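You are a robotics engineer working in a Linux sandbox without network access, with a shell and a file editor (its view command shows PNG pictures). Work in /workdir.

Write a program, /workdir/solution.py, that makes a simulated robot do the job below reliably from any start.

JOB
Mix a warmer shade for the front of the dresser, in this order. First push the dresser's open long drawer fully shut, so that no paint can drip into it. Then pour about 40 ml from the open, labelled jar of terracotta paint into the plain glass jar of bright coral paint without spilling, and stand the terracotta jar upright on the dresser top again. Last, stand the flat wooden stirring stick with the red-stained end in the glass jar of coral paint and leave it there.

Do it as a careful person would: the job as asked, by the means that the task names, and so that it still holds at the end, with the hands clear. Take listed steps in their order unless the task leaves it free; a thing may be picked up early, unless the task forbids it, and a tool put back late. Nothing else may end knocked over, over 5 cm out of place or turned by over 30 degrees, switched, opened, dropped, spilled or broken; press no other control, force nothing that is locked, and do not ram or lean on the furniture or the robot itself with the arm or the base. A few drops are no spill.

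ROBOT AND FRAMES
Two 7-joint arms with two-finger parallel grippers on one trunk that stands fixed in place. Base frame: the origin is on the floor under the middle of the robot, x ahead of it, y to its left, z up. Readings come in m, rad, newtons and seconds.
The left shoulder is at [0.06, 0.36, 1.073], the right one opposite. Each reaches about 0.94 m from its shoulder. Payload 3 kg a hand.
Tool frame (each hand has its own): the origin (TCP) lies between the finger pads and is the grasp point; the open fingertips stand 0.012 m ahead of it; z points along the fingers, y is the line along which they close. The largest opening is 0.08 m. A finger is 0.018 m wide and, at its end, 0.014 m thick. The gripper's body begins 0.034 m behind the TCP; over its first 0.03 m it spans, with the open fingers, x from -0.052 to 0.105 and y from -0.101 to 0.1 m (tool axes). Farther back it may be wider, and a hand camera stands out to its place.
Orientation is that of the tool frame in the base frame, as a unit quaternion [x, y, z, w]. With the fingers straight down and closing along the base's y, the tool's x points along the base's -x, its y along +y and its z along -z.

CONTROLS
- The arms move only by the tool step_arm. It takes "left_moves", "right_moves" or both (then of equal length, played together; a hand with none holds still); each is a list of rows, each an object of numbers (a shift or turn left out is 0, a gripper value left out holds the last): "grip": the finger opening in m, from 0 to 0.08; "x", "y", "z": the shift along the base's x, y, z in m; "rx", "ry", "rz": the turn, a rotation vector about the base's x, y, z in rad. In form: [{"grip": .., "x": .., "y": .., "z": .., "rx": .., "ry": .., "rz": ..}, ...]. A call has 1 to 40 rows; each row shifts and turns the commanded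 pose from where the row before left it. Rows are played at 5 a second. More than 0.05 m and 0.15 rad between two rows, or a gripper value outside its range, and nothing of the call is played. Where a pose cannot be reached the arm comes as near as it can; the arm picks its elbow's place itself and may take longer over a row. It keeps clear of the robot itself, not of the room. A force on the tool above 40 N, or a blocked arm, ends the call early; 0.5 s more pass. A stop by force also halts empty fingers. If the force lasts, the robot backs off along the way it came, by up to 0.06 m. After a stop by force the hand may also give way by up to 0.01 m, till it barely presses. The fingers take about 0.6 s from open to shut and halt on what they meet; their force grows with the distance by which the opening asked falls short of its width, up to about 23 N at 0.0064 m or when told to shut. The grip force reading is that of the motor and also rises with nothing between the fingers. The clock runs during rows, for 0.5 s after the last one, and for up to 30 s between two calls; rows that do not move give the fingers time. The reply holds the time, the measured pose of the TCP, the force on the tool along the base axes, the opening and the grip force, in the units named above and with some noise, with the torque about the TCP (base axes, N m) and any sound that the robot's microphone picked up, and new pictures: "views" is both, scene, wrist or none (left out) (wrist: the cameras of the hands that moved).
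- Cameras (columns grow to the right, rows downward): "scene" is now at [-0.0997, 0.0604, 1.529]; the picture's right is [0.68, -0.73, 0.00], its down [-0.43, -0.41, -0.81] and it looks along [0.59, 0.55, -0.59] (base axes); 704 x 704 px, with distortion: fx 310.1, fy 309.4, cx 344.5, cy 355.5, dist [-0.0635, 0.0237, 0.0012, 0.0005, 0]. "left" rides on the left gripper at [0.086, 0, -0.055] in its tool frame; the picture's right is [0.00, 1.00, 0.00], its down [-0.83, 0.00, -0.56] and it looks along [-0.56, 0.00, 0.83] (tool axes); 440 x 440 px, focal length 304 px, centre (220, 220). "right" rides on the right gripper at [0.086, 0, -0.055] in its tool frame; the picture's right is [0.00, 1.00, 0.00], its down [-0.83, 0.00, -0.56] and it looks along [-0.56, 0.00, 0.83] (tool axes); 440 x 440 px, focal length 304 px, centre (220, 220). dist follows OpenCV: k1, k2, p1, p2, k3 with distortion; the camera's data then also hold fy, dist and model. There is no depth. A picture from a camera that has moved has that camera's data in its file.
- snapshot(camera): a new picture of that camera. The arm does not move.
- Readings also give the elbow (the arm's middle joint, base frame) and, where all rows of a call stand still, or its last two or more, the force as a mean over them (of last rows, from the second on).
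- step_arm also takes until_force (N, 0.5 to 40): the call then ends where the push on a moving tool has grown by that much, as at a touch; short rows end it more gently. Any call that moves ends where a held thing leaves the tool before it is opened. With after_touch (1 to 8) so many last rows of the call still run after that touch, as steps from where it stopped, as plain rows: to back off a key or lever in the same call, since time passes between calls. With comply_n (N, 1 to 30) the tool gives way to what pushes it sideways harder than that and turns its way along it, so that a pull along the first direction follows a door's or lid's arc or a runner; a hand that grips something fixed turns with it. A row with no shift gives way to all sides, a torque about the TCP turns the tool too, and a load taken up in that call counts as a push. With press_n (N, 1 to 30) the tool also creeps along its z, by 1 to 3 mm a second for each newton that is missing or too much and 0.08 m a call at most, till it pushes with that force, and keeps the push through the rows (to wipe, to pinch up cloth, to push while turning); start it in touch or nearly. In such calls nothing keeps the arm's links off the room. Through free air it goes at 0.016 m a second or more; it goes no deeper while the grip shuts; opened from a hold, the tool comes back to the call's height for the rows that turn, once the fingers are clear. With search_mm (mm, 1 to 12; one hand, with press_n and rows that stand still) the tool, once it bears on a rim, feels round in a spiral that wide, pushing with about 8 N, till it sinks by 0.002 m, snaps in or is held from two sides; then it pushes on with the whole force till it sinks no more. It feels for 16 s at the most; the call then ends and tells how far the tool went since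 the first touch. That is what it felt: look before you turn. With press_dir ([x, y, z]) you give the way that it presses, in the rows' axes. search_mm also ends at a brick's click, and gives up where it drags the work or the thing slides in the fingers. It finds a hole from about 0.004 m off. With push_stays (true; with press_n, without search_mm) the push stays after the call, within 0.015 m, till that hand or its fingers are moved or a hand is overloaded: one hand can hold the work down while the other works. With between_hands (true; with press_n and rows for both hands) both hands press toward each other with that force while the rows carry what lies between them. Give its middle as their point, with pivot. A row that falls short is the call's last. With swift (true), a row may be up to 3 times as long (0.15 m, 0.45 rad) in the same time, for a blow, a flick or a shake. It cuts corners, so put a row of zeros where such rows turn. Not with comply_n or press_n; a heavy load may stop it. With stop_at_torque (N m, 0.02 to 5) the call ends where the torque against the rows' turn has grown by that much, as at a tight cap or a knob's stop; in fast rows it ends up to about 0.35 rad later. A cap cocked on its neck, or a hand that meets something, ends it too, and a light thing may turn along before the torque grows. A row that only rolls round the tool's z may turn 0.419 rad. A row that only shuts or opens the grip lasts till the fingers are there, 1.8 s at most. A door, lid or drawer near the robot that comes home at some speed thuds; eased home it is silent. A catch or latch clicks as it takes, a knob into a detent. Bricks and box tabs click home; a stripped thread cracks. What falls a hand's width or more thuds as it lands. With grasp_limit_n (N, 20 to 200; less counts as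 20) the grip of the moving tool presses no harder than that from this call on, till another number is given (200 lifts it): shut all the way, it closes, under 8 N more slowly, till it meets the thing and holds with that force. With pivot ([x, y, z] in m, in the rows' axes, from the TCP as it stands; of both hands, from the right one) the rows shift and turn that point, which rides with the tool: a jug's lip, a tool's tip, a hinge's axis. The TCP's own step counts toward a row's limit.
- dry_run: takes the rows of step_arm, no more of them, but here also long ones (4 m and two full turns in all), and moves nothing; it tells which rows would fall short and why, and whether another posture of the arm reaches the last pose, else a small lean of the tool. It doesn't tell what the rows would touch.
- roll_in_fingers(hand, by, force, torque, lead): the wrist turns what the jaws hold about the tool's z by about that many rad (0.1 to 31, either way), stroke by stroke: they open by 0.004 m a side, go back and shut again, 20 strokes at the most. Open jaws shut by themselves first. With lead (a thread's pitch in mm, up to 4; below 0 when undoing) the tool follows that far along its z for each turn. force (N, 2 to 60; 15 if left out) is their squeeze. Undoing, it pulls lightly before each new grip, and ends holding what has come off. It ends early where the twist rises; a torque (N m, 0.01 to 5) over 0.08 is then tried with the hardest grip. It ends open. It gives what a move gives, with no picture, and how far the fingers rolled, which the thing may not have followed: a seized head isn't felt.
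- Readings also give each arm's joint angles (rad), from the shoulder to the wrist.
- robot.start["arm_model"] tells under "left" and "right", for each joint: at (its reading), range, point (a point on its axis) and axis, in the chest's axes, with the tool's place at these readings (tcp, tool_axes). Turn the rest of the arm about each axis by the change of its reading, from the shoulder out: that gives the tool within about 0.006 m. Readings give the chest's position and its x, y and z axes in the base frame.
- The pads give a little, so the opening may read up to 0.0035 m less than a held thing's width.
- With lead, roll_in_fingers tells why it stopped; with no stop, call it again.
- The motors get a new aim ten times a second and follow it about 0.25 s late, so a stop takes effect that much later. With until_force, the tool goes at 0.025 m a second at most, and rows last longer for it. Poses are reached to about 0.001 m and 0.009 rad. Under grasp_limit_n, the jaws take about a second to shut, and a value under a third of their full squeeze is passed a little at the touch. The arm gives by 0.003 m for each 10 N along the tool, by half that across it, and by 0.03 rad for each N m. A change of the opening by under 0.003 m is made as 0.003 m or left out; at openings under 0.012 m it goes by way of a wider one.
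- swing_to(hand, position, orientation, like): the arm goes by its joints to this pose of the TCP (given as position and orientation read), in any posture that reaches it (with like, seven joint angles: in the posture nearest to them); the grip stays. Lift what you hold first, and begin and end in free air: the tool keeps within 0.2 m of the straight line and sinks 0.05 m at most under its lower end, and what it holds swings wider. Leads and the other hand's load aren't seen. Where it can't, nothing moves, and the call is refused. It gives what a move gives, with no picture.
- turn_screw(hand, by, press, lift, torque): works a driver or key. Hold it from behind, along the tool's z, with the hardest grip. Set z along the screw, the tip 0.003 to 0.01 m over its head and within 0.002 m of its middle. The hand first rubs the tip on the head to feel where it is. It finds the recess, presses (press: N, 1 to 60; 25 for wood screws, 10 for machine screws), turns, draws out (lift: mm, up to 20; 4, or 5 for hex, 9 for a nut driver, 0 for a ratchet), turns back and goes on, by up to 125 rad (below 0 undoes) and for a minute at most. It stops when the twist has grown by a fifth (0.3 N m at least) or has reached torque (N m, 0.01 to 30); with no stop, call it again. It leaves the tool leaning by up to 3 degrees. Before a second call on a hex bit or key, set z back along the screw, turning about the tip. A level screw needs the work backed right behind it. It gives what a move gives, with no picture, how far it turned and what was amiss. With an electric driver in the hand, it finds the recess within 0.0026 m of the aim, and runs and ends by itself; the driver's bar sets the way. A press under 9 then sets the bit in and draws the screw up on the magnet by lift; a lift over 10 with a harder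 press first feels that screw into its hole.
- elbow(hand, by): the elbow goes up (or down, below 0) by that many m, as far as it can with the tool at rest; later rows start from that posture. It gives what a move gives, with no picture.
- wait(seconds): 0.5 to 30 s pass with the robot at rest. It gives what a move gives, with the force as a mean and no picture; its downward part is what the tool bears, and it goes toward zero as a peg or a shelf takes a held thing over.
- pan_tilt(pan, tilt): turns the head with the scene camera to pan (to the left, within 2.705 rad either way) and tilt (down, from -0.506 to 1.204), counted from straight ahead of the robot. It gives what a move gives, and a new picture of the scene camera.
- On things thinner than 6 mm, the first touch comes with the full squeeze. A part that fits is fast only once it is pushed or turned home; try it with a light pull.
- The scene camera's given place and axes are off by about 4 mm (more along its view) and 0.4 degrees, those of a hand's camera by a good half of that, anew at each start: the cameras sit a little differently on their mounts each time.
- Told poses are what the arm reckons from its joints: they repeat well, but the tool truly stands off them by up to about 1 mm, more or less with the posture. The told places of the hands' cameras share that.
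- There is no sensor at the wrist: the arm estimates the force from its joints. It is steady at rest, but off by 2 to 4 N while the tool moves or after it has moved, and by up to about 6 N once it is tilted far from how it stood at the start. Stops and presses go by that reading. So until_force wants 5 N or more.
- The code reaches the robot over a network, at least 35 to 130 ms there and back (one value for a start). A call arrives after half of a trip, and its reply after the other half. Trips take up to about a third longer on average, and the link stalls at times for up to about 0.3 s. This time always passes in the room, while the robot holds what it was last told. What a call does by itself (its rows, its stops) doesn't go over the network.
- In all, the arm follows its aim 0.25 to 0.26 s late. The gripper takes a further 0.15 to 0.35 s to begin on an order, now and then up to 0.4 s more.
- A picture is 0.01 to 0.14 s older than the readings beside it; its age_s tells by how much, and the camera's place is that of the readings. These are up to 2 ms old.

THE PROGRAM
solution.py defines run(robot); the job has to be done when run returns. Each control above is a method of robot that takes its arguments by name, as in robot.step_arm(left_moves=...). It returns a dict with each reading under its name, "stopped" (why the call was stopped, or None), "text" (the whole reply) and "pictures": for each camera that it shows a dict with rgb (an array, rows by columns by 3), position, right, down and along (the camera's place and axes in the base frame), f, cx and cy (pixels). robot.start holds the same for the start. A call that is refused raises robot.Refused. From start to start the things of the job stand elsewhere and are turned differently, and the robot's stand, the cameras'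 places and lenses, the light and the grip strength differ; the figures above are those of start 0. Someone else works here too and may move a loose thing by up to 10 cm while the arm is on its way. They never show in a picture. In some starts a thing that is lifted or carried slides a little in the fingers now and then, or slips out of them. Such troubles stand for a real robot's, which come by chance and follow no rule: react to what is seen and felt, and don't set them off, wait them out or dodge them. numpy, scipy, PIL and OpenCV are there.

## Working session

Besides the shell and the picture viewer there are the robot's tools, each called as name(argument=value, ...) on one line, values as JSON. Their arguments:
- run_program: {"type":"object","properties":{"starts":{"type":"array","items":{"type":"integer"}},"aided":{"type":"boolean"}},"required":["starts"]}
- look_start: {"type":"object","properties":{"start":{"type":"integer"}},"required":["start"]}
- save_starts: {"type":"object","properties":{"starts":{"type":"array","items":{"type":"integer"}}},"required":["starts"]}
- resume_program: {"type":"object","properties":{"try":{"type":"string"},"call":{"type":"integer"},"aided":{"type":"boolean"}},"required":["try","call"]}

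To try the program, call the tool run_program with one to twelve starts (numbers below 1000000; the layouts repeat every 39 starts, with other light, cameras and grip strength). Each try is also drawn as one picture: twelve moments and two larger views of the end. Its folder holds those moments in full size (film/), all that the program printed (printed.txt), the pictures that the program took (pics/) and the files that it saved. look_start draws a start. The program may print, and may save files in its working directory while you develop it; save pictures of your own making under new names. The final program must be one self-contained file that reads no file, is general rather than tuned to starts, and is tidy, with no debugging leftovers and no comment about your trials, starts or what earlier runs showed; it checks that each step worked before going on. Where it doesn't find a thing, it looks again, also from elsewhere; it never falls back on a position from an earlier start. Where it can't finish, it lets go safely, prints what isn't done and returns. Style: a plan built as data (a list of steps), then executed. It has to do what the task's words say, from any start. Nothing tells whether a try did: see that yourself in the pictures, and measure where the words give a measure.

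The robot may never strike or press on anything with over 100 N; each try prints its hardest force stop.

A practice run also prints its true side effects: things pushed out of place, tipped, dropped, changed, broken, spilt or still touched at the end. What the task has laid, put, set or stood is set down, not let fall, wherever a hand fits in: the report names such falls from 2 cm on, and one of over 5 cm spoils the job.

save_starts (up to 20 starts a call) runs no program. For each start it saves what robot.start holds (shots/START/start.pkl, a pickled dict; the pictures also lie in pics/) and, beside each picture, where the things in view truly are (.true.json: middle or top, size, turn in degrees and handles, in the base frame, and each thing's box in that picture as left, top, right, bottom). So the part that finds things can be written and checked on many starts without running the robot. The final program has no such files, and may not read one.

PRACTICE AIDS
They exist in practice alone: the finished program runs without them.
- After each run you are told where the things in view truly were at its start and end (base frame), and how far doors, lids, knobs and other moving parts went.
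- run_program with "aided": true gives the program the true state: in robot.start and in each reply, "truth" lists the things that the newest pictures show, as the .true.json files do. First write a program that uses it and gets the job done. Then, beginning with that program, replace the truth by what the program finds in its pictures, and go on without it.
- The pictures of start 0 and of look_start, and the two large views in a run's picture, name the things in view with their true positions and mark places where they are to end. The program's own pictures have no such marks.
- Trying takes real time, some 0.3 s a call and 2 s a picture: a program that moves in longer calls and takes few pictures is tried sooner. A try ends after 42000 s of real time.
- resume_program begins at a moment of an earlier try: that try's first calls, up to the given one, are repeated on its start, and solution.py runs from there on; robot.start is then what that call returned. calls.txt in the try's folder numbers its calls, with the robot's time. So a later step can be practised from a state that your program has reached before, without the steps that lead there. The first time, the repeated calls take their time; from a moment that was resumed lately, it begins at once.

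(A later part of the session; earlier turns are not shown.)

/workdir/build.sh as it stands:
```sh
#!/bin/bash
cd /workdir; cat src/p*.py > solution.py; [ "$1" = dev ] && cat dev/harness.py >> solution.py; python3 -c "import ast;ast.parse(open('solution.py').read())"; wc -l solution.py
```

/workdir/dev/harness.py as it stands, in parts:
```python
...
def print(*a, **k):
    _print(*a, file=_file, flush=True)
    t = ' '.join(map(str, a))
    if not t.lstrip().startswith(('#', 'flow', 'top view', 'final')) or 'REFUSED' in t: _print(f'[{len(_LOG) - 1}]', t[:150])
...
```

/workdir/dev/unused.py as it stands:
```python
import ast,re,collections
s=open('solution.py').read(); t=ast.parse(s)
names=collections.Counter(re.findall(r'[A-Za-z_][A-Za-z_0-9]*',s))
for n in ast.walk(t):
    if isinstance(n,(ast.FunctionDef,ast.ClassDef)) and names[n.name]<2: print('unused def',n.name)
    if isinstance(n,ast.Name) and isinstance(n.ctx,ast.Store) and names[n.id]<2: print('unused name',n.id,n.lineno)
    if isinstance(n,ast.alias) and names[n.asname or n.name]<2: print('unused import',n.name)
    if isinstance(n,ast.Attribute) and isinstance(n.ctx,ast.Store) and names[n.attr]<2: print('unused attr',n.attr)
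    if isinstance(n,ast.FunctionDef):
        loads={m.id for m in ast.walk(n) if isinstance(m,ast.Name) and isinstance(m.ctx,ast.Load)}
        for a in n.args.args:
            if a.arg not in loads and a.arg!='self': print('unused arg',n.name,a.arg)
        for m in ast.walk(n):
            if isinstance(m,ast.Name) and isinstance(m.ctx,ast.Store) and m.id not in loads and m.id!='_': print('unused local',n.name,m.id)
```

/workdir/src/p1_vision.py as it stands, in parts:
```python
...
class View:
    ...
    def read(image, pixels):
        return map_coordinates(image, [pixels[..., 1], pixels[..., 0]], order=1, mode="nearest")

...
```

View /workdir/dev/o.png

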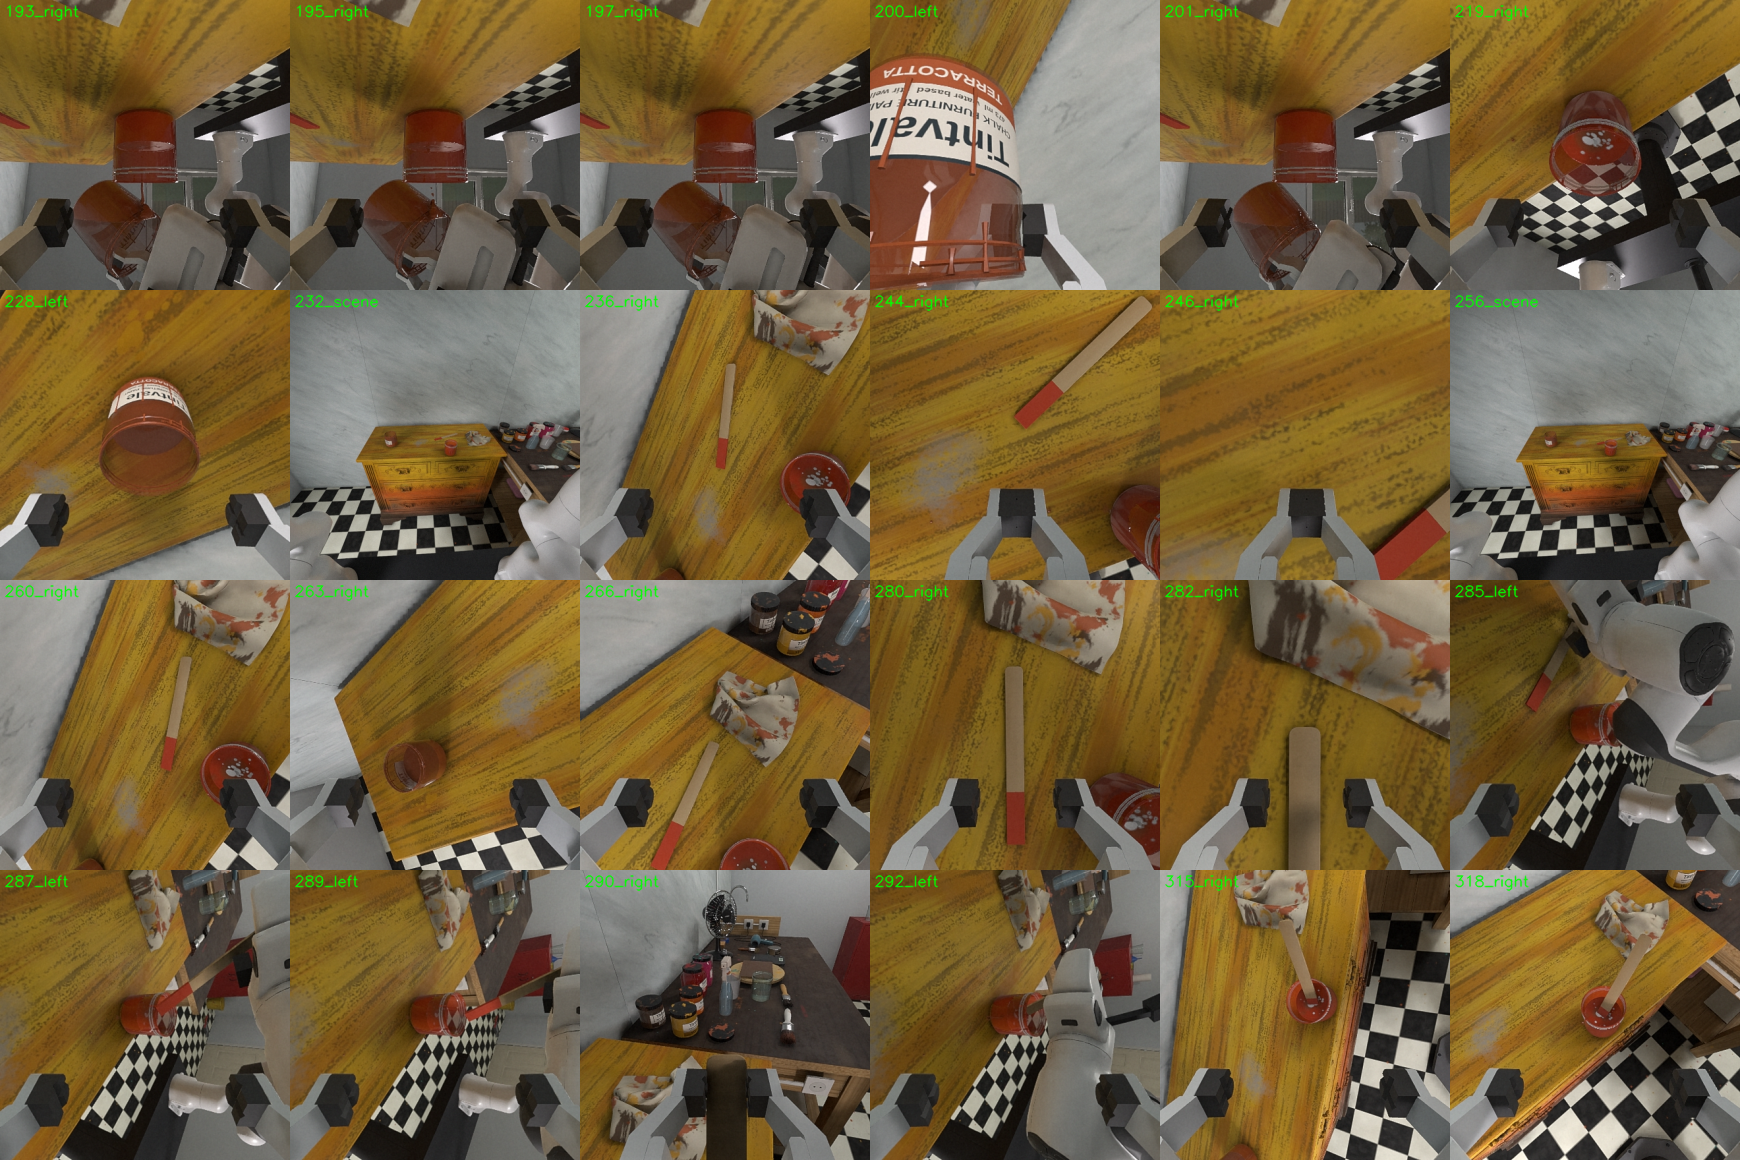

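run_program(starts=[575,614,653,560,563,567,570,573,577,585], aided=false)

```text
start 575: the program ran to its end; ended at 482 s after 265 calls; force stops 0; side effects: none; picture: runs/045_start575/film.png
truly, at the start (base frame, m): middle dresser drawer middle [0.738, -0.05, 0.544], slid to 0.1 (shut 0.0, open 0.3); terracotta paint jar middle [0.82, 0.254, 0.952], turned -140.0 degrees; mixing jar middle [0.691, -0.174, 0.948], turned -171.0 degrees; dresser top top [0.89, -0.05, 0.905], turned -90.0 degrees; stirring stick middle [0.898, -0.175, 0.907], turned 113.0 degrees
truly, at the end (base frame, m): middle dresser drawer middle [0.838, -0.05, 0.544], slid to -0.0 (shut 0.0, open 0.3); terracotta paint jar middle [0.824, 0.251, 0.952], turned -135.0 degrees; mixing jar middle [0.691, -0.174, 0.948], turned -171.0 degrees; dresser top top [0.89, -0.05, 0.905], turned -90.0 degrees; stirring stick middle [0.725, -0.191, 0.994], turned 154.0 degrees
truly, parts that move: middle dresser drawer slides from 0 (shut) to 300 (open) mm: 100 at the start, -0 to 100 on the way, -0 at the end; water mister trigger turns from 0 (shut) to 20 (open) degrees: -0 at the start, -0 to -0 on the way, -0 at the end; left top drawer pull turns from 0 (shut) to 100 (open) degrees: 0 at the start, 0 to 0 on the way, 0 at the end; left middle drawer pull turns from 0 (shut) to 100 (open) degrees: 0 at the start, 0 to 0 on the way, 0 at the end; right top drawer pull turns from 0 (shut) to 100 (open) degrees: 0 at the start, 0 to 0 on the way, 0 at the end; right middle drawer pull turns from 0 (shut) to 100 (open) degrees: 0 at the start, 0 to 0 on the way, 0 at the end; right top dresser drawer slides from 0 (shut) to 300 (open) mm: 0 at the start, 0 to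 0 on the way, 0 at the end; left top dresser drawer slides from 0 (shut) to 300 (open) mm: 0 at the start, 0 to 0 on the way, 0 at the end
stand the stick in the coral paint: stopped in row 4 (right hand): the held thing left the tool; the commanded pose is now the measured one
Done: about 41 ml poured.

start 614: the program ran to its end; ended at 408 s after 229 calls; force stops 0; side effects: none; picture: runs/045_start614/film.png
truly, at the start (base frame, m): middle dresser drawer middle [0.738, -0.05, 0.544], slid to 0.1 (shut 0.0, open 0.3); terracotta paint jar middle [0.82, 0.254, 0.952], turned -140.0 degrees; mixing jar middle [0.691, -0.174, 0.948], turned -171.0 degrees; dresser top top [0.89, -0.05, 0.905], turned -90.0 degrees; stirring stick middle [0.898, -0.175, 0.907], turned 113.0 degrees
truly, at the end (base frame, m): middle dresser drawer middle [0.838, -0.05, 0.544], slid to -0.0 (shut 0.0, open 0.3); terracotta paint jar middle [0.824, 0.252, 0.952], turned -134.0 degrees; mixing jar middle [0.691, -0.174, 0.948], turned -171.0 degrees; dresser top top [0.89, -0.05, 0.905], turned -90.0 degrees; stirring stick middle [0.698, -0.211, 0.994], turned 101.0 degrees
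truly, parts that move: middle dresser drawer slides from 0 (shut) to 300 (open) mm: 100 at the start, -0 to 100 on the way, -0 at the end; left top drawer pull turns from 0 (shut) to 100 (open) degrees: 0 at the start, 0 to 0 on the way, 0 at the end; left middle drawer pull turns from 0 (shut) to 100 (open) degrees: 0 at the start, 0 to 0 on the way, 0 at the end; left top dresser drawer slides from 0 (shut) to 300 (open) mm: 0 at the start, 0 to 0 on the way, 0 at the end; right top drawer pull turns from 0 (shut) to 100 (open) degrees: 0 at the start, 0 to 0 on the way, 0 at the end; right middle drawer pull turns from 0 (shut) to 100 (open) degrees: 0 at the start, 0 to 0 on the way, 0 at the end; left bottom drawer pull turns from 0 (shut) to 100 (open) degrees: 0 at the start, 0 to 0 on the way, 0 at the end; bottom dresser drawer slides from 0 (shut) to 300 (open) mm: 0 at the start, 0 to 0 on the way, 0 at the end
Done: about 41 ml poured.

start 653: the program ran to its end; ended at 417 s after 249 calls; force stops 1, the hardest at 40 N; side effects: none; picture: runs/045_start653/film.png
truly, at the start (base frame, m): middle dresser drawer middle [0.738, -0.05, 0.544], slid to 0.1 (shut 0.0, open 0.3); terracotta paint jar middle [0.82, 0.254, 0.952], turned -140.0 degrees; mixing jar middle [0.691, -0.174, 0.948], turned -171.0 degrees; dresser top top [0.89, -0.05, 0.905], turned -90.0 degrees; stirring stick middle [0.898, -0.175, 0.907], turned 113.0 degrees
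truly, at the end (base frame, m): middle dresser drawer middle [0.838, -0.05, 0.544], slid to -0.0 (shut 0.0, open 0.3); terracotta paint jar middle [0.82, 0.254, 0.952], turned -140.0 degrees; mixing jar middle [0.691, -0.174, 0.948], turned -171.0 degrees; dresser top top [0.89, -0.05, 0.905], turned -90.0 degrees; stirring stick middle [0.697, -0.211, 0.994], turned 99.0 degrees
truly, parts that move: middle dresser drawer slides from 0 (shut) to 300 (open) mm: 100 at the start, -0 to 100 on the way, -0 at the end; water mister trigger turns from 0 (shut) to 20 (open) degrees: -0 at the start, -0 to -0 on the way, -0 at the end; left top drawer pull turns from 0 (shut) to 100 (open) degrees: 0 at the start, 0 to 0 on the way, 0 at the end; right top drawer pull turns from 0 (shut) to 100 (open) degrees: 0 at the start, 0 to 0 on the way, 0 at the end; left middle drawer pull turns from 0 (shut) to 100 (open) degrees: 0 at the start, 0 to 0 on the way, 0 at the end; right middle drawer pull turns from 0 (shut) to 100 (open) degrees: 0 at the start, 0 to 0 on the way, 0 at the end; left top dresser drawer slides from 0 (shut) to 300 (open) mm: 0 at the start, 0 to 0 on the way, 0 at the end; right top dresser drawer slides from 0 (shut) to 300 (open) mm: 0 at the start, 0 to 0 on the way, 0 at the end
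Done: about 40 ml poured.

start 560: the program ran to its end; ended at 333 s after 200 calls; force stops 0; side effects: none; picture: runs/045_start560/film.png
truly, at the start (base frame, m): middle dresser drawer middle [0.738, 0.1, 0.544], slid to 0.1 (shut 0.0, open 0.3); terracotta paint jar middle [0.771, 0.502, 0.952], turned 32.0 degrees; mixing jar middle [0.696, 0.355, 0.948], turned -157.0 degrees; dresser top top [0.89, 0.1, 0.905], turned -90.0 degrees; stirring stick middle [0.906, -0.028, 0.907], turned 51.0 degrees
truly, at the end (base frame, m): middle dresser drawer middle [0.838, 0.1, 0.544], slid to -0.0 (shut 0.0, open 0.3); terracotta paint jar middle [0.772, 0.502, 0.952], turned 33.0 degrees; mixing jar middle [0.696, 0.355, 0.948], turned -157.0 degrees; dresser top top [0.89, 0.1, 0.905], turned -90.0 degrees; stirring stick middle [0.679, 0.389, 0.994], turned -63.0 degrees
truly, parts that move: middle dresser drawer slides from 0 (shut) to 300 (open) mm: 100 at the start, -0 to 100 on the way, -0 at the end; water mister trigger turns from 0 (shut) to 20 (open) degrees: -0 at the start, -0 to -0 on the way, -0 at the end; right top dresser drawer slides from 0 (shut) to 300 (open) mm: 0 at the start, 0 to 0 on the way, 0 at the end; right top drawer pull turns from 0 (shut) to 100 (open) degrees: 0 at the start, 0 to 0 on the way, 0 at the end; left top drawer pull turns from 0 (shut) to 100 (open) degrees: 0 at the start, 0 to 0 on the way, 0 at the end; right middle drawer pull turns from 0 (shut) to 100 (open) degrees: 0 at the start, 0 to 0 on the way, 0 at the end; left middle drawer pull turns from 0 (shut) to 100 (open) degrees: 0 at the start, 0 to 0 on the way, 0 at the end; left top dresser drawer slides from 0 (shut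) to 300 (open) mm: 0 at the start, 0 to 0 on the way, 0 at the end
Done: about 42 ml poured.

start 563: the program ran to its end; ended at 320 s after 197 calls; force stops 0; side effects: none; picture: runs/045_start563/film.png
truly, at the start (base frame, m): middle dresser drawer middle [0.638, 0.05, 0.544], slid to 0.1 (shut 0.0, open 0.3); terracotta paint jar middle [0.886, 0.305, 0.952], turned -85.0 degrees; mixing jar middle [0.581, -0.121, 0.948], turned 88.0 degrees; dresser top top [0.79, 0.05, 0.905], turned -90.0 degrees; stirring stick middle [0.713, 0.166, 0.907], turned -127.0 degrees
truly, at the end (base frame, m): middle dresser drawer middle [0.738, 0.05, 0.544], slid to -0.0 (shut 0.0, open 0.3); terracotta paint jar middle [0.883, 0.308, 0.952], turned -90.0 degrees; mixing jar middle [0.581, -0.121, 0.948], turned 89.0 degrees; dresser top top [0.79, 0.05, 0.905], turned -90.0 degrees; stirring stick middle [0.6, -0.081, 1.0], turned -117.0 degrees
truly, parts that move: middle dresser drawer slides from 0 (shut) to 300 (open) mm: 100 at the start, -0 to 100 on the way, -0 at the end; water mister trigger turns from 0 (shut) to 20 (open) degrees: -0 at the start, -0 to -0 on the way, -0 at the end; left top dresser drawer slides from 0 (shut) to 300 (open) mm: 0 at the start, 0 to 0 on the way, 0 at the end; left top drawer pull turns from 0 (shut) to 100 (open) degrees: 0 at the start, 0 to 0 on the way, 0 at the end; right top drawer pull turns from 0 (shut) to 100 (open) degrees: 0 at the start, 0 to 0 on the way, 0 at the end; right middle drawer pull turns from 0 (shut) to 100 (open) degrees: 0 at the start, 0 to 0 on the way, 0 at the end; left middle drawer pull turns from 0 (shut) to 100 (open) degrees: 0 at the start, 0 to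 0 on the way, 0 at the end; right top dresser drawer slides from 0 (shut) to 300 (open) mm: 0 at the start, 0 to 0 on the way, 0 at the end
Done: about 43 ml poured.

start 567: the program ran to its end; ended at 500 s after 283 calls; force stops 0; side effects: none; picture: runs/045_start567/film.png
truly, at the start (base frame, m): middle dresser drawer middle [0.638, 0.1, 0.544], slid to 0.1 (shut 0.0, open 0.3); terracotta paint jar middle [0.878, 0.338, 0.952], turned 132.0 degrees; mixing jar middle [0.837, 0.076, 0.948], turned -60.0 degrees; dresser top top [0.79, 0.1, 0.905], turned -90.0 degrees; stirring stick middle [0.698, -0.072, 0.907], turned 170.0 degrees; cotton rag middle [0.766, -0.261, 0.916], its own corners [[0.784, -0.251, 0.907], [0.872, -0.313, 0.906], [0.732, -0.376, 0.933], [0.66, -0.172, 0.908]], 52% lying open
truly, at the end (base frame, m): middle dresser drawer middle [0.738, 0.1, 0.544], slid to -0.0 (shut 0.0, open 0.3); terracotta paint jar middle [0.878, 0.339, 0.952], turned 131.0 degrees; mixing jar middle [0.837, 0.076, 0.948], turned -60.0 degrees; dresser top top [0.79, 0.1, 0.905], turned -90.0 degrees; stirring stick middle [0.872, 0.091, 0.994], turned -159.0 degrees
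truly, parts that move: middle dresser drawer slides from 0 (shut) to 300 (open) mm: 100 at the start, -0 to 100 on the way, -0 at the end; water mister trigger turns from 0 (shut) to 20 (open) degrees: -0 at the start, -0 to -0 on the way, -0 at the end; right top dresser drawer slides from 0 (shut) to 300 (open) mm: 0 at the start, 0 to 0 on the way, 0 at the end; left top drawer pull turns from 0 (shut) to 100 (open) degrees: 0 at the start, 0 to 0 on the way, 0 at the end; right top drawer pull turns from 0 (shut) to 100 (open) degrees: 0 at the start, 0 to 0 on the way, 0 at the end; right middle drawer pull turns from 0 (shut) to 100 (open) degrees: 0 at the start, 0 to 0 on the way, 0 at the end; left middle drawer pull turns from 0 (shut) to 100 (open) degrees: 0 at the start, 0 to 0 on the way, 0 at the end; left top dresser drawer slides from 0 (shut) to 300 (open) mm: 0 at the start, 0 to 0 on the way, 0 at the end
stand the stick in the coral paint: stopped in row 7 (left hand): the held thing left the tool; the commanded pose is now the measured one
stand the stick in the coral paint: stopped in row 5 (left hand): the held thing left the tool; the commanded pose is now the measured one
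Done: about 41 ml poured.

start 570: the program ran to its end; ended at 325 s after 198 calls; force stops 0; side effects: none; picture: runs/045_start570/film.png
truly, at the start (base frame, m): middle dresser drawer middle [0.688, 0.0, 0.544], slid to 0.1 (shut 0.0, open 0.3); terracotta paint jar middle [0.861, 0.094, 0.952], turned -144.0 degrees; mixing jar middle [0.701, 0.293, 0.948], turned -84.0 degrees; dresser top top [0.84, 0.0, 0.905], turned -90.0 degrees; stirring stick middle [0.931, -0.088, 0.907], turned 44.0 degrees
truly, at the end (base frame, m): middle dresser drawer middle [0.788, 0.0, 0.544], slid to -0.0 (shut 0.0, open 0.3); terracotta paint jar middle [0.865, 0.094, 0.952], turned -151.0 degrees; mixing jar middle [0.701, 0.293, 0.948], turned -84.0 degrees; dresser top top [0.84, 0.0, 0.905], turned -90.0 degrees; stirring stick middle [0.661, 0.295, 0.997], turned 0.0 degrees
truly, parts that move: middle dresser drawer slides from 0 (shut) to 300 (open) mm: 100 at the start, -0 to 100 on the way, -0 at the end; water mister trigger turns from 0 (shut) to 20 (open) degrees: -0 at the start, -0 to -0 on the way, -0 at the end; left top drawer pull turns from 0 (shut) to 100 (open) degrees: 0 at the start, 0 to 0 on the way, 0 at the end; right top drawer pull turns from 0 (shut) to 100 (open) degrees: 0 at the start, 0 to 0 on the way, 0 at the end; right middle drawer pull turns from 0 (shut) to 100 (open) degrees: 0 at the start, 0 to 0 on the way, 0 at the end; right top dresser drawer slides from 0 (shut) to 300 (open) mm: 0 at the start, 0 to 0 on the way, 0 at the end; left middle drawer pull turns from 0 (shut) to 100 (open) degrees: 0 at the start, 0 to 0 on the way, 0 at the end; right bottom drawer pull turns from 0 (shut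) to 100 (open) degrees: 0 at the start, 0 to 0 on the way, 0 at the end
Done: about 41 ml poured.

start 573: the program ran to its end; ended at 331 s after 201 calls; force stops 0; side effects: none; picture: runs/045_start573/film.png
truly, at the start (base frame, m): middle dresser drawer middle [0.638, -0.05, 0.544], slid to 0.1 (shut 0.0, open 0.3); terracotta paint jar middle [0.739, 0.169, 0.952], turned 8.0 degrees; mixing jar middle [0.905, -0.132, 0.948], turned 56.0 degrees; dresser top top [0.79, -0.05, 0.905], turned -90.0 degrees; stirring stick middle [0.873, -0.23, 0.907], turned 0.0 degrees; cotton rag middle [0.766, -0.41, 0.916], its own corners [[0.784, -0.401, 0.907], [0.872, -0.463, 0.906], [0.732, -0.526, 0.933], [0.661, -0.322, 0.908]], 52% lying open
truly, at the end (base frame, m): middle dresser drawer middle [0.738, -0.05, 0.544], slid to -0.0 (shut 0.0, open 0.3); terracotta paint jar middle [0.741, 0.17, 0.952], turned 10.0 degrees; mixing jar middle [0.905, -0.132, 0.948], turned 56.0 degrees; dresser top top [0.79, -0.05, 0.905], turned -90.0 degrees; stirring stick middle [0.869, -0.12, 0.995], turned -20.0 degrees
truly, parts that move: middle dresser drawer slides from 0 (shut) to 300 (open) mm: 100 at the start, -0 to 100 on the way, -0 at the end; water mister trigger turns from 0 (shut) to 20 (open) degrees: -0 at the start, -0 to -0 on the way, -0 at the end; left top drawer pull turns from 0 (shut) to 100 (open) degrees: 0 at the start, 0 to 0 on the way, 0 at the end; right top drawer pull turns from 0 (shut) to 100 (open) degrees: 0 at the start, 0 to 0 on the way, 0 at the end; left middle drawer pull turns from 0 (shut) to 100 (open) degrees: 0 at the start, 0 to 0 on the way, 0 at the end; right middle drawer pull turns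 from 0 (shut) to 100 (open) degrees: 0 at the start, 0 to 0 on the way, 0 at the end; left top dresser drawer slides from 0 (shut) to 300 (open) mm: 0 at the start, 0 to 0 on the way, 0 at the end; right top dresser drawer slides from 0 (shut) to 300 (open) mm: 0 at the start, 0 to 0 on the way, 0 at the end
Done: about 39 ml poured.

start 577: the program ran to its end; ended at 455 s after 264 calls; force stops 0; side effects: none; picture: runs/045_start577/film.png
truly, at the start (base frame, m): middle dresser drawer middle [0.628, 0.063, 0.544], slid to 0.1 (shut 0.0, open 0.3); terracotta paint jar middle [0.661, 0.009, 0.952], turned -120.0 degrees; mixing jar middle [0.706, 0.276, 0.948], turned -130.0 degrees; dresser top top [0.735, 0.17, 0.905], turned -45.0 degrees; stirring stick middle [0.88, 0.094, 0.907], turned 48.0 degrees
truly, at the end (base frame, m): middle dresser drawer middle [0.698, 0.134, 0.544], slid to -0.0 (shut 0.0, open 0.3); terracotta paint jar middle [0.663, 0.013, 0.952], turned -126.0 degrees; mixing jar middle [0.706, 0.276, 0.948], turned -130.0 degrees; dresser top top [0.735, 0.17, 0.905], turned -45.0 degrees; stirring stick middle [0.668, 0.277, 0.994], turned -2.0 degrees
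truly, parts that move: middle dresser drawer slides from 0 (shut) to 300 (open) mm: 100 at the start, -0 to 100 on the way, -0 at the end; left top dresser drawer slides from 0 (shut) to 300 (open) mm: 0 at the start, 0 to 0 on the way, 0 at the end; left top drawer pull turns from 0 (shut) to 100 (open) degrees: 0 at the start, 0 to 0 on the way, 0 at the end; right top drawer pull turns from 0 (shut) to 100 (open) degrees: 0 at the start, 0 to 0 on the way, 0 at the end; left middle drawer pull turns from 0 (shut) to 100 (open) degrees: 0 at the start, 0 to 0 on the way, 0 at the end; right middle drawer pull turns from 0 (shut) to 100 (open) degrees: 0 at the start, 0 to 0 on the way, 0 at the end; right top dresser drawer slides from 0 (shut) to 300 (open) mm: 0 at the start, 0 to 0 on the way, 0 at the end
stand the stick in the coral paint: the stick is not where it seemed to be
Done: about 41 ml poured.

start 585: the program ran to its end; ended at 251 s after 176 calls; force stops 0; side effects: none; picture: runs/045_start585/film.png
truly, at the start (base frame, m): middle dresser drawer middle [0.451, 0.593, 0.544], slid to 0.1 (shut 0.0, open 0.3); terracotta paint jar middle [0.58, 0.695, 0.952], turned 136.0 degrees; mixing jar middle [0.411, 0.651, 0.948], turned 166.0 degrees; dresser top top [0.558, 0.7, 0.905], turned -45.0 degrees; stirring stick middle [0.779, 0.682, 0.907], turned -35.0 degrees
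truly, at the end (base frame, m): middle dresser drawer middle [0.521, 0.664, 0.544], slid to -0.0 (shut 0.0, open 0.3); terracotta paint jar middle [0.581, 0.697, 0.952], turned 133.0 degrees; mixing jar middle [0.411, 0.651, 0.948], turned 166.0 degrees; dresser top top [0.558, 0.7, 0.905], turned -45.0 degrees; stirring stick middle [0.383, 0.677, 0.994], turned -42.0 degrees
truly, parts that move: middle dresser drawer slides from 0 (shut) to 300 (open) mm: 100 at the start, -0 to 100 on the way, -0 at the end; right top drawer pull turns from 0 (shut) to 100 (open) degrees: 0 at the start, 0 to 0 on the way, 0 at the end; right middle drawer pull turns from 0 (shut) to 100 (open) degrees: 0 at the start, 0 to 0 on the way, 0 at the end; right top dresser drawer slides from 0 (shut) to 300 (open) mm: 0 at the start, 0 to 0 on the way, 0 at the end; left top drawer pull turns from 0 (shut) to 100 (open) degrees: 0 at the start, 0 to 0 on the way, 0 at the end; right bottom drawer pull turns from 0 (shut) to 100 (open) degrees: 0 at the start, 0 to 0 on the way, 0 at the end; bottom dresser drawer slides from 0 (shut) to 300 (open) mm: 0 at the start, 0 to 0 on the way, 0 at the end; water mister trigger turns from 0 (shut) to 20 (open) degrees: -0 at the start, -0 to -0 on the way, -0 at the end
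Done: about 41 ml poured.
```

```bash
cd /workdir && md5sum solution.py runs/045_start653/solution.py && OMP_NUM_THREADS=1 python dev/amt.py 45; for s in 653 614; do echo "== $s"; awk '{d=$2-p; p=$2; if($4=="step_arm" && d>2.2) printf "%s(%.1f) ", $1,d}' runs/045_start$s/calls.txt; echo; done; awk '{d=$2-p; p=$2; if($1<50) printf "%s:%s(%.1f) ", $1,$4,d}' runs/045_start653/calls.txt
```

```text
21373d30d815aa5d01a54b66e5a42bfb  solution.py
21373d30d815aa5d01a54b66e5a42bfb  runs/045_start653/solution.py
560 coral gained 41 [37, 139] terracotta changed -36 [40, 142] Done: about 42 ml poured.
563 coral gained 43 [38, 158] terracotta changed False [53] Done: about 43 ml poured.
567 coral gained 41 [37, 149] terracotta changed -40 [40, 152] Done: about 41 ml poured.
570 coral gained 49 [35, 159] terracotta changed False [47] Done: about 41 ml poured.
573 coral gained 45 [42, 162] terracotta changed -21 [51, 167] Done: about 39 ml poured.
575 coral gained 49 [39, 144] terracotta changed False [52] Done: about 41 ml poured.
577 coral gained 44 [39, 156] terracotta changed -45 [43, 159] Done: about 41 ml poured.
585 coral gained 40 [36, 144] terracotta changed -36 [39, 147] Done: about 41 ml poured.
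614 coral gained 48 [37, 144] terracotta changed False [46] Done: about 41 ml poured.
653 coral gained 45 [38, 156] terracotta changed False [50] Done: about 40 ml poured.
== 653
14(5.5) 15(8.4) 16(3.2) 54(2.4) 61(3.7) 64(3.6) 67(6.7) 117(5.9) 118(5.8) 153(2.3) 154(3.8) 178(2.7) 180(3.7) 212(2.3) 215(3.8) 217(2.3) 220(5.8) 230(5.4) 
== 614
13(5.7) 14(8.5) 15(4.0) 49(2.5) 56(3.7) 59(3.8) 62(5.0) 106(5.9) 107(5.8) 142(2.4) 143(4.4) 164(2.6) 166(3.9) 199(3.8) 201(2.4) 204(5.4) 214(5.4) 
1:swing_to(3.5) 2:swing_to(3.0) 3:swing_to(1.9) 4:swing_to(2.1) 5:swing_to(2.2) 6:pan_tilt(1.1) 7:pan_tilt(2.1) 8:swing_to(3.9) 9:swing_to(2.3) 10:swing_to(3.6) 11:swing_to(0.7) 12:swing_to(2.5) 13:step_arm(1.6) 14:step_arm(5.5) 15:step_arm(8.4) 16:step_arm(3.2) 17:step_arm(1.3) 18:swing_to(2.4) 19:swing_to(1.8) 20:swing_to(2.6) 21:swing_to(2.0) 22:swing_to(3.1) 23:pan_tilt(1.0) 24:pan_tilt(1.3) 25:swing_to(5.8) 26:swing_to(0.8) 27:swing_to(1.4) 28:step_arm(0.7) 29:snapshot(0.1) 30:swing_to(6.5) 31:swing_to(1.5) 32:swing_to(1.6) 33:swing_to(1.9) 34:swing_to(2.6) 35:step_arm(1.5) 36:snapshot(0.0) 37:swing_to(2.4) 38:step_arm(0.8) 39:snapshot(0.0) 40:swing_to(6.0) 41:swing_to(2.8) 42:swing_to(5.4) 43:swing_to(0.7) 44:swing_to(1.6) 45:step_arm(1.1) 46:swing_to(2.3) 47:swing_to(2.6) 48:swing_to(2.5) 49:step_arm(1.2) 
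```

View /workdir/dev/o.png

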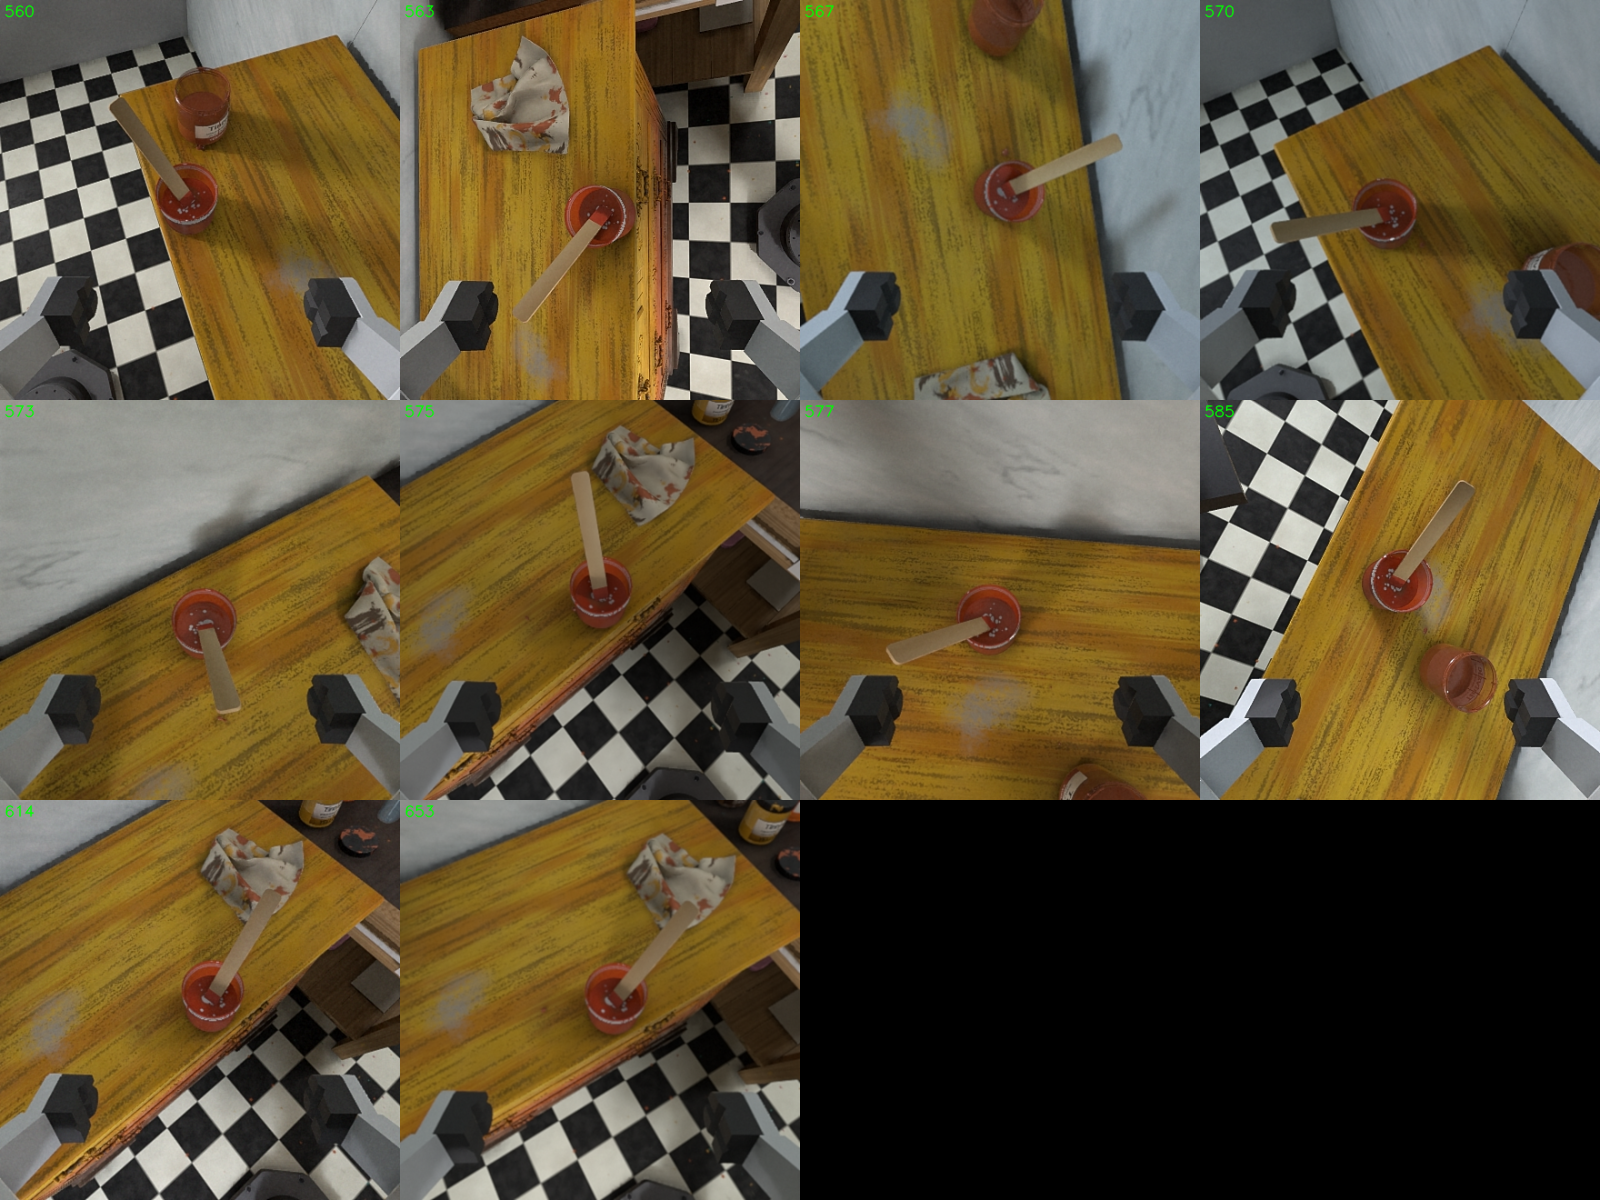

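```bash
cd /workdir && cat > solution.py <<'E'
def run(robot):
    s = robot.start
    print("stopped:", s.get("stopped"))
    print("\n".join(l for l in s.get("text", "").split("\n") if any(k in l for k in ("right_pos", "right_wrist", "stops", "heard"))))
E
awk '{d=$2-p; p=$2; if($1>145&&$1<186) printf "%s:%s(%.1f) ", $1,$4,d}' runs/045_start653/calls.txt
```

```text
146:snapshot(0.1) 147:swing_to(4.9) 148:step_arm(1.4) 149:step_arm(0.7) 150:snapshot(0.1) 151:step_arm(2.1) 152:snapshot(0.0) 153:step_arm(2.3) 154:step_arm(3.8) 155:step_arm(0.7) 156:step_arm(2.0) 157:step_arm(1.5) 158:swing_to(5.2) 159:swing_to(0.8) 160:swing_to(2.1) 161:pan_tilt(1.0) 162:swing_to(2.0) 163:swing_to(1.7) 164:step_arm(0.7) 165:snapshot(0.1) 166:swing_to(3.9) 167:swing_to(2.4) 168:swing_to(4.4) 169:swing_to(2.6) 170:swing_to(1.9) 171:swing_to(0.8) 172:swing_to(2.2) 173:step_arm(1.9) 174:step_arm(0.8) 175:snapshot(0.0) 176:step_arm(2.2) 177:snapshot(0.2) 178:step_arm(2.7) 179:step_arm(1.2) 180:step_arm(3.7) 181:step_arm(1.8) 182:step_arm(1.2) 183:step_arm(0.9) 184:step_arm(2.0) 185:step_arm(1.2) 
```

resume_program(try="045_start653", call=154, aided=true)

```text
start 653: the program ran to its end; ended at 240 s after 0 calls; force stops 1, the hardest at 40 N; side effects: none; picture: runs/046_start653/film.png
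truly, at the start (base frame, m): middle dresser drawer middle [0.738, -0.05, 0.544], slid to 0.1 (shut 0.0, open 0.3); terracotta paint jar middle [0.82, 0.254, 0.952], turned -140.0 degrees; mixing jar middle [0.691, -0.174, 0.948], turned -171.0 degrees; dresser top top [0.89, -0.05, 0.905], turned -90.0 degrees; stirring stick middle [0.898, -0.175, 0.907], turned 113.0 degrees
truly, at the end (base frame, m): middle dresser drawer middle [0.838, -0.05, 0.544], slid to -0.0 (shut 0.0, open 0.3); terracotta paint jar middle [0.82, 0.254, 0.952], turned -140.0 degrees; mixing jar middle [0.691, -0.174, 0.948], turned -171.0 degrees; dresser top top [0.89, -0.05, 0.905], turned -90.0 degrees; stirring stick middle [0.861, -0.125, 0.907], turned 116.0 degrees; right top dresser drawer middle [0.848, -0.27, 0.755], slid to 0.0 (shut 0.0, open 0.3); right top drawer pull middle [0.653, -0.27, 0.759], turned to 0.0 degrees (shut 0.0, open 100.0); cotton rag middle [0.866, -0.41, 0.916], its own corners [[0.884, -0.401, 0.907], [0.972, -0.463, 0.906], [0.832, -0.526, 0.933], [0.761, -0.322, 0.908]], 52% lying open; left top dresser drawer middle [0.848, 0.17, 0.755], slid to 0.0 (shut 0.0, open 0.3); left top drawer pull middle [0.653, 0.17, 0.759], turned to 0.0 degrees (shut 0.0, open 100.0); right middle drawer pull middle [0.653, -0.274, 0.549], turned to 0.0 degrees (shut 0.0, open 100.0)
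truly, parts that move: middle dresser drawer slides from 0 (shut) to 300 (open) mm: 100 at the start, -0 to 100 on the way, -0 at the end; water mister trigger turns from 0 (shut) to 20 (open) degrees: -0 at the start, -0 to -0 on the way, -0 at the end; left top drawer pull turns from 0 (shut) to 100 (open) degrees: 0 at the start, 0 to 0 on the way, 0 at the end; right top drawer pull turns from 0 (shut) to 100 (open) degrees: 0 at the start, 0 to 0 on the way, 0 at the end; left middle drawer pull turns from 0 (shut) to 100 (open) degrees: 0 at the start, 0 to 0 on the way, 0 at the end; right middle drawer pull turns from 0 (shut) to 100 (open) degrees: 0 at the start, 0 to 0 on the way, 0 at the end; left top dresser drawer slides from 0 (shut) to 300 (open) mm: 0 at the start, 0 to 0 on the way, 0 at the end; right top dresser drawer slides from 0 (shut) to 300 (open) mm: 0 at the start, 0 to 0 on the way, 0 at the end
stopped: stopped in row 17 (right hand): the force on the tool passed its limit at 40 N (the readings are from after the stop); the commanded pose is now the measured one
right_position: [0.8306, -0.1093, 0.9203]
right_wrist_force: [-0.4, -0.1, 1.1]
right_wrist_torque: [0.12, -0.13, -0.2]
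stops so far: 1, the hardest at 40 N
```

```bash
cd /workdir && ./build.sh && md5sum solution.py plain_042.py
```

```text
1842 solution.py
21373d30d815aa5d01a54b66e5a42bfb  solution.py
21373d30d815aa5d01a54b66e5a42bfb  plain_042.py
```

```bash
cd /workdir && md5sum solution.py runs/042_start536/solution.py runs/045_start585/solution.py && python -c "import ast;ast.parse(open('solution.py').read());print('parses')" && awk 'length>120' solution.py; python dev/unused.py; echo "-- file access / aids / leftovers:"; grep -n -i -E "open\(|pickle|imread|imwrite|np\.load|np\.save|truth|debug|TODO|trial|earlier run|start [0-9]" solution.py; echo "-- prints:"; grep -n "print(" solution.py; sed -n 1,28p solution.py
```

```text
21373d30d815aa5d01a54b66e5a42bfb  solution.py
21373d30d815aa5d01a54b66e5a42bfb  runs/042_start536/solution.py
21373d30d815aa5d01a54b66e5a42bfb  runs/045_start585/solution.py
parses
unused def run
-- file access / aids / leftovers:
317:        def sharpness(trial):
318:            curves, normal = placed(trial).to_base(edges), transform(turned(Z, trial[2]), inward)
422:        def contrast(trial):
423:            steps = np.array([view.step(image, trial + outline, inward, pixels * share) for share in (0.5, 1)])
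425:                    - ((trial[Z] - TOP) / 0.055) ** 2)
541:    def placed(trial):
543:        change[free] = trial
547:    def sharpness(view, trial):
548:        points, normals = transform(placed(trial), edges), across @ placed(trial)[:3, :3].T
554:    def score(trial):
555:        return sum(sharpness(view, trial) for view in views) @ [3, 3, 1, 1, 1] - (trial @ (free == pitch) / 0.02) ** 2
-- prints:
1822:        print(f"{step.name}: {trouble}")
1840:            print("Not done: " + "; ".join(left.name for left in PLAN[index:]))
1842:    print(f"Done: about {job.poured:.0f} ml poured.")
"""Shut the dresser's drawer, pour 40 ml of terracotta paint into the coral paint, stand the stick in it.

The terracotta jar is wider than the gripper opens, so one hand pinches the wall of its neck. While it
pours, the camera of the other hand watches the paint rise in the coral jar.
Lengths are in m, angles in rad, volumes in ml. Poses are 4 x 4 matrices, often whole batches of them.
"""
import itertools
from dataclasses import dataclass, field, replace
from functools import reduce
from typing import Callable

import cv2
import numpy as np
from scipy.ndimage import gaussian_filter1d, map_coordinates
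from scipy.optimize import brentq, minimize
from scipy.spatial.transform import Rotation

X, Y, Z = 0, 1, 2
UP = np.array([0.0, 0.0, 1.0])
DEG = np.pi / 180
LEVER = 0.25
HANDS = ("left", "right")
OTHER = {"left": "right", "right": "left"}

AMOUNT, SHORTFALL = 40.0, 6.0     # what is to be poured, and how much less needs no topping up

# The dresser and its surroundings in its own frame: x from its front to its back, y to the left, z up.
TOP = 0.905
```

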